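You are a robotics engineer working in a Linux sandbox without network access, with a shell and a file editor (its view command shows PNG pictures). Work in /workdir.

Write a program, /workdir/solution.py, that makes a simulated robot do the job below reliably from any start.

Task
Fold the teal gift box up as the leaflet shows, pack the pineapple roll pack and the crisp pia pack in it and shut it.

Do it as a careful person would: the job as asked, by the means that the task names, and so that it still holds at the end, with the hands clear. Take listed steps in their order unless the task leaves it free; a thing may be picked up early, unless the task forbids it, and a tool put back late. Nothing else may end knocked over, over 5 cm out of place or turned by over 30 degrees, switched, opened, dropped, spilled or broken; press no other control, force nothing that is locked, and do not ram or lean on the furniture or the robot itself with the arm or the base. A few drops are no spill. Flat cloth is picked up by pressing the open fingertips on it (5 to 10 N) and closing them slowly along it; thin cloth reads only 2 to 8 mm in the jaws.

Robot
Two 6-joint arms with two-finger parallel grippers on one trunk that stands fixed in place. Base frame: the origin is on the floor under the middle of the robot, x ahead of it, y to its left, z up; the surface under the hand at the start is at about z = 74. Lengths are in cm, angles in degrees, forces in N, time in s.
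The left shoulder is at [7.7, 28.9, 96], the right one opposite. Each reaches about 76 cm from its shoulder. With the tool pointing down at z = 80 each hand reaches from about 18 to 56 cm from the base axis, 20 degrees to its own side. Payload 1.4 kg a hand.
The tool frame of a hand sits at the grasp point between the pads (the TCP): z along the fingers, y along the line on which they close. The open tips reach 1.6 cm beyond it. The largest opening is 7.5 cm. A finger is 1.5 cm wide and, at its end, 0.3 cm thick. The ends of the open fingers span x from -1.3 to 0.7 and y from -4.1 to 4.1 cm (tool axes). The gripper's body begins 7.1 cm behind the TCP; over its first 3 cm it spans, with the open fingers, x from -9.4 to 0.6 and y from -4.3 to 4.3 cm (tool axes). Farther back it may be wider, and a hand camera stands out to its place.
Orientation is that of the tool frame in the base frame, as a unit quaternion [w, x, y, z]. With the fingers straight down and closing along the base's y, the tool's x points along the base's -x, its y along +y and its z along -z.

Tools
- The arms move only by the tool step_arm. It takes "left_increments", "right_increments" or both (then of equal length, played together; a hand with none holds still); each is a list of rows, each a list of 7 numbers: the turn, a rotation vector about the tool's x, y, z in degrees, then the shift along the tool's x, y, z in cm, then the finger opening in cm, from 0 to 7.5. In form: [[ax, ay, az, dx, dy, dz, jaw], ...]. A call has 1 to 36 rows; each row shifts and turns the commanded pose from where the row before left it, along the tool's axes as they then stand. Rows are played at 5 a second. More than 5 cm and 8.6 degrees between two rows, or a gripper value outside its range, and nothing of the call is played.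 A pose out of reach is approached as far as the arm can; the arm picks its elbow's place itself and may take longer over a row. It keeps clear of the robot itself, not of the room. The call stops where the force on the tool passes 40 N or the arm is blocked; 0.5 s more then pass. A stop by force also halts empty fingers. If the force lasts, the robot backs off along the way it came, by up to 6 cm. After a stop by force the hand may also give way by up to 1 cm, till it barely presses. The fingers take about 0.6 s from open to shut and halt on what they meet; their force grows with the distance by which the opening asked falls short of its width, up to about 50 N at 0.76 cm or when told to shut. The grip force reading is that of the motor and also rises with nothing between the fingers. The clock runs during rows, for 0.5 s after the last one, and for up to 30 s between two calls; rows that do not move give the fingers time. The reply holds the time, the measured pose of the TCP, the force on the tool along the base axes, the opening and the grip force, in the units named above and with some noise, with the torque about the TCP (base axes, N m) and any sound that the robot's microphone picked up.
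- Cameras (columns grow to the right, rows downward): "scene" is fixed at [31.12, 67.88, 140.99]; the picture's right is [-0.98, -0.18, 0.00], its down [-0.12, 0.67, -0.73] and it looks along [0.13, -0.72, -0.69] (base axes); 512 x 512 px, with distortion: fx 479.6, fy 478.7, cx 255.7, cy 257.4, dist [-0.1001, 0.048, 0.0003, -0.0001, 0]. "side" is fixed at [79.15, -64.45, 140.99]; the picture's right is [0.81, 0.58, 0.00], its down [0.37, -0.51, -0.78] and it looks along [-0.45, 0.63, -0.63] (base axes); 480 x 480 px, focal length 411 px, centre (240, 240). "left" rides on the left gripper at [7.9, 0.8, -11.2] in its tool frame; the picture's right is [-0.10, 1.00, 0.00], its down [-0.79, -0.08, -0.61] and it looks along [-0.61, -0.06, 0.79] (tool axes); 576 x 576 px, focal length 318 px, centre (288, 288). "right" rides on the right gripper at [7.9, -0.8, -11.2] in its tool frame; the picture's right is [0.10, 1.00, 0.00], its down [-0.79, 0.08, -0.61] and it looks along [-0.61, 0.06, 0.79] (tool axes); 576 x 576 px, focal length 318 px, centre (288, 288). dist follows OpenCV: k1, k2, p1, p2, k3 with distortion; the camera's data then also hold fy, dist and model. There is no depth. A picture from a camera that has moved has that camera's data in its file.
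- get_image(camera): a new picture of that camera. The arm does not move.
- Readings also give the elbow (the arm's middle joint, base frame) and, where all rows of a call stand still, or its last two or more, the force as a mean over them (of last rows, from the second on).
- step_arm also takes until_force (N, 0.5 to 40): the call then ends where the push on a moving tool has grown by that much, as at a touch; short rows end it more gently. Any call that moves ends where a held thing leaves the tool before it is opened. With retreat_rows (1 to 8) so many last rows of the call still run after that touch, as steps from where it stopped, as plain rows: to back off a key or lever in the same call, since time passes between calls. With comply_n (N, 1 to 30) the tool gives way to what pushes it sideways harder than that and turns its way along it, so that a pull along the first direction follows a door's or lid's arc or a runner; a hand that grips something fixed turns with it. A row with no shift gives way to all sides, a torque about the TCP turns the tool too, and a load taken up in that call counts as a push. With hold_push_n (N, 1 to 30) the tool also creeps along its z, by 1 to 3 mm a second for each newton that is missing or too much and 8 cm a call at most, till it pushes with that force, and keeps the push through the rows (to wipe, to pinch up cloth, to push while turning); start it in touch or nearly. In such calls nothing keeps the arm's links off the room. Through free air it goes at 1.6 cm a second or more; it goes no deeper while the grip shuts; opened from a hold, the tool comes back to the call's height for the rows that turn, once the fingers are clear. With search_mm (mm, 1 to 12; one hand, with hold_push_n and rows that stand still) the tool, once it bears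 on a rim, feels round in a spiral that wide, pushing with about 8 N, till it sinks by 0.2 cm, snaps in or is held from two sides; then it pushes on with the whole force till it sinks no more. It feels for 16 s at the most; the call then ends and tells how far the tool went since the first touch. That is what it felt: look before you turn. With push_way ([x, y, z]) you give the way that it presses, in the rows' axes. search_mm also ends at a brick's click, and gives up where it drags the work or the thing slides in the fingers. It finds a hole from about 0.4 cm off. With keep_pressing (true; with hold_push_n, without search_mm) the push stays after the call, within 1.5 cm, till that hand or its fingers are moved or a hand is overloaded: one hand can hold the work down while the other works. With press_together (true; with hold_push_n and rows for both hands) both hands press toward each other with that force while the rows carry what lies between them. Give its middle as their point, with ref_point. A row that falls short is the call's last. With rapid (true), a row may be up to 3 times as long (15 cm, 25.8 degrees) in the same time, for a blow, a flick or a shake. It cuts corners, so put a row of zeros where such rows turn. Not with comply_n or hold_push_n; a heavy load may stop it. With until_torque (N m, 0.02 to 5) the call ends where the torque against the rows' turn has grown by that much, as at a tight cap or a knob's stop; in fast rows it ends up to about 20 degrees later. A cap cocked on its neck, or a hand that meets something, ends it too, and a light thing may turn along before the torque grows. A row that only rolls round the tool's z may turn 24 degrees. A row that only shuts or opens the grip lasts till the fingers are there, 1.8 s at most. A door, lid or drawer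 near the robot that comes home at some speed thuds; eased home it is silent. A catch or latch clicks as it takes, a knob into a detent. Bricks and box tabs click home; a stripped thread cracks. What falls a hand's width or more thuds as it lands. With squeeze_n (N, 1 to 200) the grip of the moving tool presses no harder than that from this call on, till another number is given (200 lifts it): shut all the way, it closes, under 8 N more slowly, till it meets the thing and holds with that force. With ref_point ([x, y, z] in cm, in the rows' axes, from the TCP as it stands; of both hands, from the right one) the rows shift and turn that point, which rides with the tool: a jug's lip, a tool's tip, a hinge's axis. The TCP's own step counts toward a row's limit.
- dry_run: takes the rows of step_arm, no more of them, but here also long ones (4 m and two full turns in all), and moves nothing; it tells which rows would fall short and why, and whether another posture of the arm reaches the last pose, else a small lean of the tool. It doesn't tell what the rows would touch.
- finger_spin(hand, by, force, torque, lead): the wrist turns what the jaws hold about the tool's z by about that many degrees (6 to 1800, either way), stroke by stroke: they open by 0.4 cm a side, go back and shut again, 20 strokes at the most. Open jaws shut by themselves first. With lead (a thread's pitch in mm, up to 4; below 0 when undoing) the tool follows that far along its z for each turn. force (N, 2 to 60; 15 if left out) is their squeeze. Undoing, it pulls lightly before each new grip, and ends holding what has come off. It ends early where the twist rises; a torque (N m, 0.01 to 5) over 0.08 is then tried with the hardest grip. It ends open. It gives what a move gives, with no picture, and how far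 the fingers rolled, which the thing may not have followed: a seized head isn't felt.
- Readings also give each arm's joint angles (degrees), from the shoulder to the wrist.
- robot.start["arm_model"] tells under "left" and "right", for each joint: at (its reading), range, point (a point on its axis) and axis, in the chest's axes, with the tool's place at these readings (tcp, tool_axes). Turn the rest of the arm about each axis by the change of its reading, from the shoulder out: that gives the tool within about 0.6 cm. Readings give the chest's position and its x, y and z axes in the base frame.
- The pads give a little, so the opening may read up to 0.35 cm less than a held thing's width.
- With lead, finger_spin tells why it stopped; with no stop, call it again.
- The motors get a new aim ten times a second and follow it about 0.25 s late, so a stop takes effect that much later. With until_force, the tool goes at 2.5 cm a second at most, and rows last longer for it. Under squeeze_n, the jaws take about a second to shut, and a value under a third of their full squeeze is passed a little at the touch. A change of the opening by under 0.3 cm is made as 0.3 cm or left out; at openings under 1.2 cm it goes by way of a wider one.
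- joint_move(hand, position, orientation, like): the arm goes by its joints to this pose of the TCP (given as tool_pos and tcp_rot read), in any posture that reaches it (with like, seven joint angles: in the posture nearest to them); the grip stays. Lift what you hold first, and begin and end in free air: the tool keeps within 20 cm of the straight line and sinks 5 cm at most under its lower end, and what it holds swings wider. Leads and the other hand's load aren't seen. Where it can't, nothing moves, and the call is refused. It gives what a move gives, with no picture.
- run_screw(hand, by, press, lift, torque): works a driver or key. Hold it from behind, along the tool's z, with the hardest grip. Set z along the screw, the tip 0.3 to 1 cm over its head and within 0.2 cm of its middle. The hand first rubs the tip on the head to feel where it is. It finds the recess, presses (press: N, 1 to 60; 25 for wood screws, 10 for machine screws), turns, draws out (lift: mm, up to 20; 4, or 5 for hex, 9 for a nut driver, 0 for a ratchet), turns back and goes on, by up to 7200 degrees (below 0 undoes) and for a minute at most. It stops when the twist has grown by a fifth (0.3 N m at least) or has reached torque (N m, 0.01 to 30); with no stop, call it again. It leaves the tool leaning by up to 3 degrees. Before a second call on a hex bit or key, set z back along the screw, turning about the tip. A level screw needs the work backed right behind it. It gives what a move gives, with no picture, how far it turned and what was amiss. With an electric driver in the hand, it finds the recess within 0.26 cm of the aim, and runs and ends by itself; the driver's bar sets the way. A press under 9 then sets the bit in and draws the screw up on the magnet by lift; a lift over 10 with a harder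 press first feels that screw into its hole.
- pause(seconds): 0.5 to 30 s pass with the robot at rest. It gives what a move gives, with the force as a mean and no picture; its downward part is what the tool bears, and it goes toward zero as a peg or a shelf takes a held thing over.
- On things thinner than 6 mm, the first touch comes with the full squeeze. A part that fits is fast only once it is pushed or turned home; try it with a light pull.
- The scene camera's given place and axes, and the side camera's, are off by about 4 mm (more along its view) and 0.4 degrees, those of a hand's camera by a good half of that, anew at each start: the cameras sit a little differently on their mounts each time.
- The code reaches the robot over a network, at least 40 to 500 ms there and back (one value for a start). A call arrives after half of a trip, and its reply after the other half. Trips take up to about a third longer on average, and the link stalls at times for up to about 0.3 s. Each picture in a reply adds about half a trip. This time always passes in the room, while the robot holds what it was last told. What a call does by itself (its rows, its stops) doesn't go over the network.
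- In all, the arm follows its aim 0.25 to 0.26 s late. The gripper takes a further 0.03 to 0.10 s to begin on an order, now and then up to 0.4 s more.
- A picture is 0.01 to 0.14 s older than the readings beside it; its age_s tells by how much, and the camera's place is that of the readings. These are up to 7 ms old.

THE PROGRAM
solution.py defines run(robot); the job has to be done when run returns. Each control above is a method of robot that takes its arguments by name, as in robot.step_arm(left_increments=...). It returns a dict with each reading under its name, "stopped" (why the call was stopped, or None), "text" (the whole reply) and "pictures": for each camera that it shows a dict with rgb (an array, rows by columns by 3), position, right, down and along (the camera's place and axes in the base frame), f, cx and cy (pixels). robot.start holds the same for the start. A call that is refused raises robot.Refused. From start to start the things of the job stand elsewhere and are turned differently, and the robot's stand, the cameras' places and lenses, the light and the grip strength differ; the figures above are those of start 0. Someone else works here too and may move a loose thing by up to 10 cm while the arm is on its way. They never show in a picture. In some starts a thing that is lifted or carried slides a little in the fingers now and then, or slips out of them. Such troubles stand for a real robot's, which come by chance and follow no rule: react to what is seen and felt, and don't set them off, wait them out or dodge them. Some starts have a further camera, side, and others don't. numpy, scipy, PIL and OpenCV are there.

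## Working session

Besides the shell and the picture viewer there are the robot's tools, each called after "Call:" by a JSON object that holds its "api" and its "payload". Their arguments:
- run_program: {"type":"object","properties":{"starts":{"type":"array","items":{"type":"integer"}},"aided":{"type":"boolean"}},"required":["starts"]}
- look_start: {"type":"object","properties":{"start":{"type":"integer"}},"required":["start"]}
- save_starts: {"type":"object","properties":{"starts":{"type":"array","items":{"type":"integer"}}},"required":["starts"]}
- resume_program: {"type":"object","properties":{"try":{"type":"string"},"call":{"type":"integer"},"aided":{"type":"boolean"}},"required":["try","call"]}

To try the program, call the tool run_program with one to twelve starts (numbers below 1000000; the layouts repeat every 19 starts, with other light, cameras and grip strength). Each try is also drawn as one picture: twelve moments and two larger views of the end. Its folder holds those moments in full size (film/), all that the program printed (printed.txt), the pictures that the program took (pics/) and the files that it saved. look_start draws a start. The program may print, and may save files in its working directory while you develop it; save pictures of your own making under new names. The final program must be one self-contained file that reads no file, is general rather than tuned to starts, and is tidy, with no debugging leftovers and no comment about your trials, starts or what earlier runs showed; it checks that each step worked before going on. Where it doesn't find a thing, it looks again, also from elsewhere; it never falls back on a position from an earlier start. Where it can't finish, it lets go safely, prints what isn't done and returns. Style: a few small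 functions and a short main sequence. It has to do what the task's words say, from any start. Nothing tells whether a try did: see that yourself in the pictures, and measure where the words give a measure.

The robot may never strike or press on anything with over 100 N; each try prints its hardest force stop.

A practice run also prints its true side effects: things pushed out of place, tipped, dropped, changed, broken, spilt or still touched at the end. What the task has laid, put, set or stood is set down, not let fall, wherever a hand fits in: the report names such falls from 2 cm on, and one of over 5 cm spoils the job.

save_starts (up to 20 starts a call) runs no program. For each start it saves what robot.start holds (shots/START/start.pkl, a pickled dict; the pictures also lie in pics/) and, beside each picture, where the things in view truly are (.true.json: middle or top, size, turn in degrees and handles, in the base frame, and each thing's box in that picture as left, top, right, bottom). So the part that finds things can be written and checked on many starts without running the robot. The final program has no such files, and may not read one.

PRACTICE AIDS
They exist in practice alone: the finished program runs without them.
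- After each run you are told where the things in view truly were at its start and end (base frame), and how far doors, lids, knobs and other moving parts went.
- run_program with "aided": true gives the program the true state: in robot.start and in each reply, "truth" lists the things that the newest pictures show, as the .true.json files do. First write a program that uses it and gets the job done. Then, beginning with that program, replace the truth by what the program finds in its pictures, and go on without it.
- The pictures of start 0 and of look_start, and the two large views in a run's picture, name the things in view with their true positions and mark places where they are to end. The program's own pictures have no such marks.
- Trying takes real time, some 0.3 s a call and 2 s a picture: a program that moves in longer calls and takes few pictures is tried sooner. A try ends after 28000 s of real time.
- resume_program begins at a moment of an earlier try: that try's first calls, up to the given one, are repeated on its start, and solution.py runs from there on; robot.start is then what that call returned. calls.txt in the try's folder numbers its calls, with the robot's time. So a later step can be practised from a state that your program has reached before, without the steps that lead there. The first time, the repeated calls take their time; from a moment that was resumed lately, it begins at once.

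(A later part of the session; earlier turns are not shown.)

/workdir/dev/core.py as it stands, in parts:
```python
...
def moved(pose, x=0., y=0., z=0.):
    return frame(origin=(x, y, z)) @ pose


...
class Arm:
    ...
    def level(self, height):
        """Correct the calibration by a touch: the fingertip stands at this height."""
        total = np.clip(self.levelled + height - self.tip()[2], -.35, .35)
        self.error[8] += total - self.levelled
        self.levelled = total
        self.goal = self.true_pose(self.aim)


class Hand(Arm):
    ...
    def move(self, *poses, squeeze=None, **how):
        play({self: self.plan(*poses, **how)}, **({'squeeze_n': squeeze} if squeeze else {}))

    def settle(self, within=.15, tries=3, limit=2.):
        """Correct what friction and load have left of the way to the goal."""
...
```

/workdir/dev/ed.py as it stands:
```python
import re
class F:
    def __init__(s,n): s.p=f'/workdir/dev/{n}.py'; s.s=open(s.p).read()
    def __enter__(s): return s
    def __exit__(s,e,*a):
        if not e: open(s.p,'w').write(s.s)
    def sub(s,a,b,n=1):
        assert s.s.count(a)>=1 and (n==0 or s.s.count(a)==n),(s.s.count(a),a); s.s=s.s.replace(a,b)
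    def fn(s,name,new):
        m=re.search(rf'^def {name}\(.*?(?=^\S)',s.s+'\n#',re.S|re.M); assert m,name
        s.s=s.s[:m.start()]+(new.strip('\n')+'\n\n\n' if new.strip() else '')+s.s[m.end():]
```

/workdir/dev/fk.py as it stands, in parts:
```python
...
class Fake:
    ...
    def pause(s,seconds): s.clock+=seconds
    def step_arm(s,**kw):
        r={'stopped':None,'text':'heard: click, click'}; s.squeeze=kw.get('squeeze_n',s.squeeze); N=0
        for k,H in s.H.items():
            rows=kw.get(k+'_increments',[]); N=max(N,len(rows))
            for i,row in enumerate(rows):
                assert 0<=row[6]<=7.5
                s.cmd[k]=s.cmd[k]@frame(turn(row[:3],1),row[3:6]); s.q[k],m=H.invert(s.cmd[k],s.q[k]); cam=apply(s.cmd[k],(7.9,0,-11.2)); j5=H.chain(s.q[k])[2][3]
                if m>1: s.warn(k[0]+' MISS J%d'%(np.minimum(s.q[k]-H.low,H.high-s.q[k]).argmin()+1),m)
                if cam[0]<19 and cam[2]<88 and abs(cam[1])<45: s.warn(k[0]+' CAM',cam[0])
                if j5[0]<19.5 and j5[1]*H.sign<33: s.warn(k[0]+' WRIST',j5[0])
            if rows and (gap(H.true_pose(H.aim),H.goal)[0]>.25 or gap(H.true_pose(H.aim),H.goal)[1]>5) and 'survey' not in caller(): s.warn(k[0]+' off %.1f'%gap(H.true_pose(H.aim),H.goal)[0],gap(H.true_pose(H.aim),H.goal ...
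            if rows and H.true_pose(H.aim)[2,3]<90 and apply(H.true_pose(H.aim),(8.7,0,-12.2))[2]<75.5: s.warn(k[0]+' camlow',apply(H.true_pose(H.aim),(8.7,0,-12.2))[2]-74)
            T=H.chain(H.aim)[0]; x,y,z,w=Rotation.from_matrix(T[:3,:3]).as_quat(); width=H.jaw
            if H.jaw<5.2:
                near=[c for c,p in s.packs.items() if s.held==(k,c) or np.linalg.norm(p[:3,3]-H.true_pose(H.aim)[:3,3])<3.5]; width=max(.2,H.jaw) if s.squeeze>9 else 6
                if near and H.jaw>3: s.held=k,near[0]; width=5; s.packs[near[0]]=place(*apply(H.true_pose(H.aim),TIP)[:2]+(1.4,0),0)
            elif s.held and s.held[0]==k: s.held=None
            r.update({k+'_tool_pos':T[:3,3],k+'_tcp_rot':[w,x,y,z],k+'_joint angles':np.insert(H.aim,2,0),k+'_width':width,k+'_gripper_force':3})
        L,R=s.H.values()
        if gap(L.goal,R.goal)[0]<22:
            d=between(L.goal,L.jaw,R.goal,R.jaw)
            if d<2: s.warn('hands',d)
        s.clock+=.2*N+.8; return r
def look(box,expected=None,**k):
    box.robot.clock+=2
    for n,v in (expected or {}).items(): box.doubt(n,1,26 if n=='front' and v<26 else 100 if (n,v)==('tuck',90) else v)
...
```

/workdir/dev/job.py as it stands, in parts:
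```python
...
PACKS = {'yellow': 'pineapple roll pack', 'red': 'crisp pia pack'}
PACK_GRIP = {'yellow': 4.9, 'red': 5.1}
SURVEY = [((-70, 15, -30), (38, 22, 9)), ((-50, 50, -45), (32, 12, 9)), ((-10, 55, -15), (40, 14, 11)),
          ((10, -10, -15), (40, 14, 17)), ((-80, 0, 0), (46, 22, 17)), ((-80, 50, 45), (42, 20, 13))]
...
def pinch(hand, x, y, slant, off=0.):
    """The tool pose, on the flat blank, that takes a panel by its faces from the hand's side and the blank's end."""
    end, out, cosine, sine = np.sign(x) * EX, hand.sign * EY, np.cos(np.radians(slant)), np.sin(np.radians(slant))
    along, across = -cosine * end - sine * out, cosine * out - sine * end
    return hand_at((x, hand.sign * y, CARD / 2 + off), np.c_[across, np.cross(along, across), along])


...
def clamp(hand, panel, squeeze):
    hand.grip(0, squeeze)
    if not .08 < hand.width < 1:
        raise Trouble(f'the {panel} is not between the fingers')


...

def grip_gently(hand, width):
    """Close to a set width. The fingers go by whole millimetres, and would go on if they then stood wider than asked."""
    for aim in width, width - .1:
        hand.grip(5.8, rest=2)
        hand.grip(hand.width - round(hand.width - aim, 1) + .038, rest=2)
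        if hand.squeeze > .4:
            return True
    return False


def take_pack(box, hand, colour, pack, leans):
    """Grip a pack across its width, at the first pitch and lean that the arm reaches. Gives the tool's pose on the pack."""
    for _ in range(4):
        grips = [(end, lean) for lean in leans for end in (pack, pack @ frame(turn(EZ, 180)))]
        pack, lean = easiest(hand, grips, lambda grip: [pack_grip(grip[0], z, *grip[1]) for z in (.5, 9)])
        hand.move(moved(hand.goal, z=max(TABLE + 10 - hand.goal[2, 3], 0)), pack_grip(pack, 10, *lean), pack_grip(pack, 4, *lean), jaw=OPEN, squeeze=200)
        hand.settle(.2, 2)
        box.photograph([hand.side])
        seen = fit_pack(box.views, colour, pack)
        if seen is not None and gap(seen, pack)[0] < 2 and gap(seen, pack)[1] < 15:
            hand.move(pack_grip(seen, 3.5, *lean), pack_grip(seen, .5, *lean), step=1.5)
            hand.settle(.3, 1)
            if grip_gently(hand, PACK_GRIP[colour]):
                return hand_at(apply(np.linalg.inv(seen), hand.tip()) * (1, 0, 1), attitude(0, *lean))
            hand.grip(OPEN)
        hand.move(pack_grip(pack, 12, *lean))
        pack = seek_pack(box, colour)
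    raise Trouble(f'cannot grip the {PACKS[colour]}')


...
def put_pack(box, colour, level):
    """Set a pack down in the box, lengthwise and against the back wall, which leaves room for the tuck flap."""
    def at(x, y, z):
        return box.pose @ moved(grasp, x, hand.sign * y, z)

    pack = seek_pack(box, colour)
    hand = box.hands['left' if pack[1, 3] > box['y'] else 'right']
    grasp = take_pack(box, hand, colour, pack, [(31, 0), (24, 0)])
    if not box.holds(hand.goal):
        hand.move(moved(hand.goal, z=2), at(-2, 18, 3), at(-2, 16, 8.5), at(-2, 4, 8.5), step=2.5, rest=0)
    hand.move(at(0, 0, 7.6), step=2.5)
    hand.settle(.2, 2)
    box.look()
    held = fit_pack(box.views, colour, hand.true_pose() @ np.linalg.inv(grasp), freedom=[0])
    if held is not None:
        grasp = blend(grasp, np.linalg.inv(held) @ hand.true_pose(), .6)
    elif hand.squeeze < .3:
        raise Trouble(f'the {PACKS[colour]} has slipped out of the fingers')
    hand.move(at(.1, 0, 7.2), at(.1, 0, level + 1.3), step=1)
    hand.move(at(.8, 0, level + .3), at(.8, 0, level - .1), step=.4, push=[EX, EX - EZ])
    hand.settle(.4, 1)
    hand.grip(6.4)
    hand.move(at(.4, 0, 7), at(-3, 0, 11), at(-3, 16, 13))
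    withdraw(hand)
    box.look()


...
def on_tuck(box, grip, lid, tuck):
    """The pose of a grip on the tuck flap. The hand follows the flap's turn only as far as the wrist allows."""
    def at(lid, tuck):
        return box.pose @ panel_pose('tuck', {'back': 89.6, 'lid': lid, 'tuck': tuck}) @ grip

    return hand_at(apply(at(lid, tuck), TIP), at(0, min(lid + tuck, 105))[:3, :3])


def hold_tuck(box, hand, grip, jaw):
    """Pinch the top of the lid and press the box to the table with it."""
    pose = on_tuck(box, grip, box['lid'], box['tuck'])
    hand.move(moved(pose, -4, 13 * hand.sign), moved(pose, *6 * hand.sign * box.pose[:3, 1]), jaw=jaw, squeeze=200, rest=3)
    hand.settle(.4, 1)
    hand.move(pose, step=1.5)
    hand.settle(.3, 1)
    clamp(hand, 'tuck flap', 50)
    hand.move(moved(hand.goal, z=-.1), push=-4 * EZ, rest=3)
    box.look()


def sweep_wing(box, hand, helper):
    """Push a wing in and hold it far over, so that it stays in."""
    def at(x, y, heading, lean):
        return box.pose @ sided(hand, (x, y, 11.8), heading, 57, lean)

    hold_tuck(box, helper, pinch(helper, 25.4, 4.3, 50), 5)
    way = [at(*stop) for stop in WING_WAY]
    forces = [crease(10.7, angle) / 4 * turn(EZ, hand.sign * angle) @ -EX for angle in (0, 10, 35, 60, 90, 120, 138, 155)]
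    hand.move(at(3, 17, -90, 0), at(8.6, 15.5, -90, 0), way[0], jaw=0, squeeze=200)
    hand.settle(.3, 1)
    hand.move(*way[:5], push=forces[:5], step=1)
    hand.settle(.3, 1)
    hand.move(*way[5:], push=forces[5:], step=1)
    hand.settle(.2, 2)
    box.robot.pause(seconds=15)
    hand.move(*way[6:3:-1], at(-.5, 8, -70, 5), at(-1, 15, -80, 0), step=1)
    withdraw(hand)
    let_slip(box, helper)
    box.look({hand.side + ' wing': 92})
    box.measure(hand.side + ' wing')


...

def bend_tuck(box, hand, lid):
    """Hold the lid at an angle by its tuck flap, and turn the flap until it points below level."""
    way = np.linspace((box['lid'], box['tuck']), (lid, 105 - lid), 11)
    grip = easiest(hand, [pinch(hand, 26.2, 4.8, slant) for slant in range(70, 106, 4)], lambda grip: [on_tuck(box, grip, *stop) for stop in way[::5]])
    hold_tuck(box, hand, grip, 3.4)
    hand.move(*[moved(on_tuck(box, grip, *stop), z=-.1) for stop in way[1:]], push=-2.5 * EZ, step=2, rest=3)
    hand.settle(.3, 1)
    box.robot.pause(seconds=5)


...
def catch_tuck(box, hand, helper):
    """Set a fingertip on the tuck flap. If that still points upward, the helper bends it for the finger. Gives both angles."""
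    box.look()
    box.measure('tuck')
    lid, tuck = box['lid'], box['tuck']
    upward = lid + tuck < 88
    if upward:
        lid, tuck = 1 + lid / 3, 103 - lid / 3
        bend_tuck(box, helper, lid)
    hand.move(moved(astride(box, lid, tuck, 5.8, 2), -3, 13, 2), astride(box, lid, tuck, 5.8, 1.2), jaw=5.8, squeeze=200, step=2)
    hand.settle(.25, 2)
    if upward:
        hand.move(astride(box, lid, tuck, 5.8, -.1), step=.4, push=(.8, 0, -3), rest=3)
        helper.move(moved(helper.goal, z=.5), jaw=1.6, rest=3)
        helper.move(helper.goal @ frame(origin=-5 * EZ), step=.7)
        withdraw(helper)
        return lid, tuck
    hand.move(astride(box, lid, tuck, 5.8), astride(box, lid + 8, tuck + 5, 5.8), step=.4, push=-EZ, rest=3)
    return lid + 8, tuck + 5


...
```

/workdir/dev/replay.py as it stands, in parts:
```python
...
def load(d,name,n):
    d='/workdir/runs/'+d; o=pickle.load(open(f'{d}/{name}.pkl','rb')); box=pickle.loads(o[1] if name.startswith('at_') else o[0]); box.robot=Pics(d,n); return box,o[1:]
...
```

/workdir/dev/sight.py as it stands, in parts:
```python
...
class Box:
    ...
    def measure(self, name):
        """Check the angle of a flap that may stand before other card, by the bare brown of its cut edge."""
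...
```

```bash
cd /workdir && cp dev/job.py dev/job_126.py && cat > /tmp/e.py <<'E'
import sys; sys.path.insert(0,'/workdir/dev')
from ed import *
with F('job') as f:
    f.sub("PACK_GRIP = {'yellow': 4.9, 'red': 5.1}\n","")
    f.fn('grip_gently','''def holds_pack(hand):
    return hand.squeeze > .4 and hand.width > 3.8


def grip_gently(hand, colour):
    """The soft pack takes the lightest squeeze. The brittle one is held by width, as a squeeze overshoots on it."""
    for width in 5.1, 5:
        hand.grip(5.8, rest=2)
        if colour == 'yellow':
            hand.grip(0, 1.3)
        else:  # the fingers go by whole millimetres, and would go on if they then stood wider than asked
            hand.grip(hand.width - round(hand.width - width, 1) + .038, rest=2)
        if holds_pack(hand):
            return True
    return False''')
    f.sub("grip_gently(hand, PACK_GRIP[colour])","grip_gently(hand, colour)")
    f.sub("    elif hand.squeeze < .3:\n","    elif not holds_pack(hand):\n")
    f.sub("hand.move(at(0, 0, 7.6), step=2.5)","hand.move(at(-.6, 0, 7.6), step=2.5)")
    f.fn('hold_tuck','''def hold_tuck(box, hand, x, y, slant, jaw):
    """Pinch the top of the lid and press the box to the table with it."""
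    def at(aside, slant):
        return on_tuck(box, pinch(hand, x, y + aside, slant), box['lid'], box['tuck'])

    hand.move(moved(at(13, 50), x=-4), at(6, min(slant, 70)), jaw=jaw, squeeze=200, rest=3)
    hand.settle(.4, 1)
    hand.move(at(0, slant), step=1.5)
    hand.settle(.3, 1)
    clamp(hand, 'tuck flap', 50)
    hand.move(moved(hand.goal, z=-.1), push=-4 * EZ, rest=3)
    box.look()''')
    f.sub("hold_tuck(box, helper, pinch(helper, 25.4, 4.3, 50), 5)","hold_tuck(box, helper, 25.4, 4.3, 50, jaw=5)")
    f.fn('bend_tuck','''def bend_tuck(box, hand, lid):
    """Hold the lid at an angle by its tuck flap, and turn the flap until it points below level."""
    way, grip = np.linspace((box['lid'], box['tuck']), (lid, 105 - lid), 11), (26.2, 4.8, 78)
    hold_tuck(box, hand, *grip, jaw=3.4)
    hand.move(*[moved(on_tuck(box, pinch(hand, *grip), *stop), z=-.1) for stop in way[1:]], push=-2.5 * EZ, step=2, rest=3)
    hand.settle(.3, 1)
    box.robot.pause(seconds=5)''')
    f.sub("""        box.measure('tuck')
        if box['tuck'] < 80 or""","""        if lid < 60:
            box.measure('tuck')
        if box['tuck'] < 80 or""")
E
dev/py /tmp/e.py; cat > /tmp/k.py <<'E'
import pickle,sys,numpy as np
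np.set_printoptions(precision=0,suppress=True,linewidth=200)
for s in 30,31:
    f=open(f'/workdir/runs/126_start{s}/kin.pkl','rb'); print('---',s); k=0
    while True:
        try: n,side,c,aim,j,drag,trim,push,rows=pickle.load(f)
        except EOFError: break
        if 'bend_tuck' in c and len(rows)>3: print(n,side,c.split('>')[-1],aim,j,len(rows)); k+=1
E
dev/py /tmp/k.py; sed -i 's/if near and H.jaw>3: s.held/if near and (H.jaw>3 or s.squeeze<2): s.held/' dev/fk.py; sed -i "s/                if m>1: s.warn/                if s.q[k][4]<9 or s.q[k][4]>171: s.warn(k[0]+' SING',s.q[k][4])\n                if m>1: s.warn/" dev/fk.py; time dev/py dev/fk.py 4 5 6 7 8 9 | cut -c1-600
```

```text
--- 30
645 right hold_tuck:545 [  4.  30.  91.  37.  17. -70.] [  5.  30.  91.  38.  17. -70.] 15
646 right hold_tuck:547 [ 12.  28.  96.  13.  21. -49.] [ 13.  29.  96.  13.  21. -48.] 6
649 right hold_tuck:550 [ 12.  28.  96.  13.  21. -49.] [ 12.  29.  97.  12.  21. -48.] 5
654 right bend_tuck:586 [  17.   38.  142.  -85.   32. -109.] [  17.   37.  142.  -85.   30. -109.] 23
--- 31
651 right hold_tuck:545 [  2.  30.  93.  45.  10. -78.] [  2.  31.  93.  45.  11. -78.] 16
653 right hold_tuck:547 [ 10.  26. 104.   8.  14. -47.] [ 11.  26. 103.   9.  14. -47.] 9
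656 right hold_tuck:550 [ 10.  26. 104.   8.  14. -47.] [ 10.  25. 104.   7.  14. -46.] 5
661 right bend_tuck:586 [  13.   38.  144.  -85.   22. -111.] [  14.   37.  144.  -85.   20. -110.] 23
4 t=884 dq4 [2, 1] {'bend_tuck:593 r off 0.1': 8.2, 'catch_tuck:636 r off 0.1': 7.9, 'catch_tuck:637 r off 0.1': 7.4}
5 t=892 dq4 [1, -3] {'bend_tuck:593 r off 0.1': 5.1, 'catch_tuck:637 r off 0.1': 5.4}
7 t=893 dq4 [-3, 0] {'bend_tuck:593 r off 0.1': 7.2, 'catch_tuck:636 r off 0.1': 6.9, 'catch_tuck:637 r off 0.1': 6.8}
6 t=866 dq4 [0, -3] {'bend_tuck:593 r off 0.1': 6.2, 'catch_tuck:636 r off 0.1': 5.9, 'catch_tuck:637 r off 0.0': 5.7}
8 t=878 dq4 [-1, 3] {'bend_tuck:593 r off 0.1': 8.4, 'catch_tuck:636 r off 0.1': 8.1, 'catch_tuck:637 r off 0.1': 7.5}
9 t=888 dq4 [2, 0] {'bend_tuck:593 r off 0.1': 7.4, 'catch_tuck:636 r off 0.1': 7.1, 'catch_tuck:637 r off 0.1': 7.1}
real	0m21.517s
user	0m41.864s
sys	0m0.109s
```

```bash
cd /workdir && sed -i 's/(26.2, 4.8, 78)/(26.2, 4.8, 77)/' dev/job.py && dev/harness
```

```text
import sys; sys.path.insert(0,'/workdir/dev')
import hz
from job import *
def run(robot): hz.drive(robot)
```

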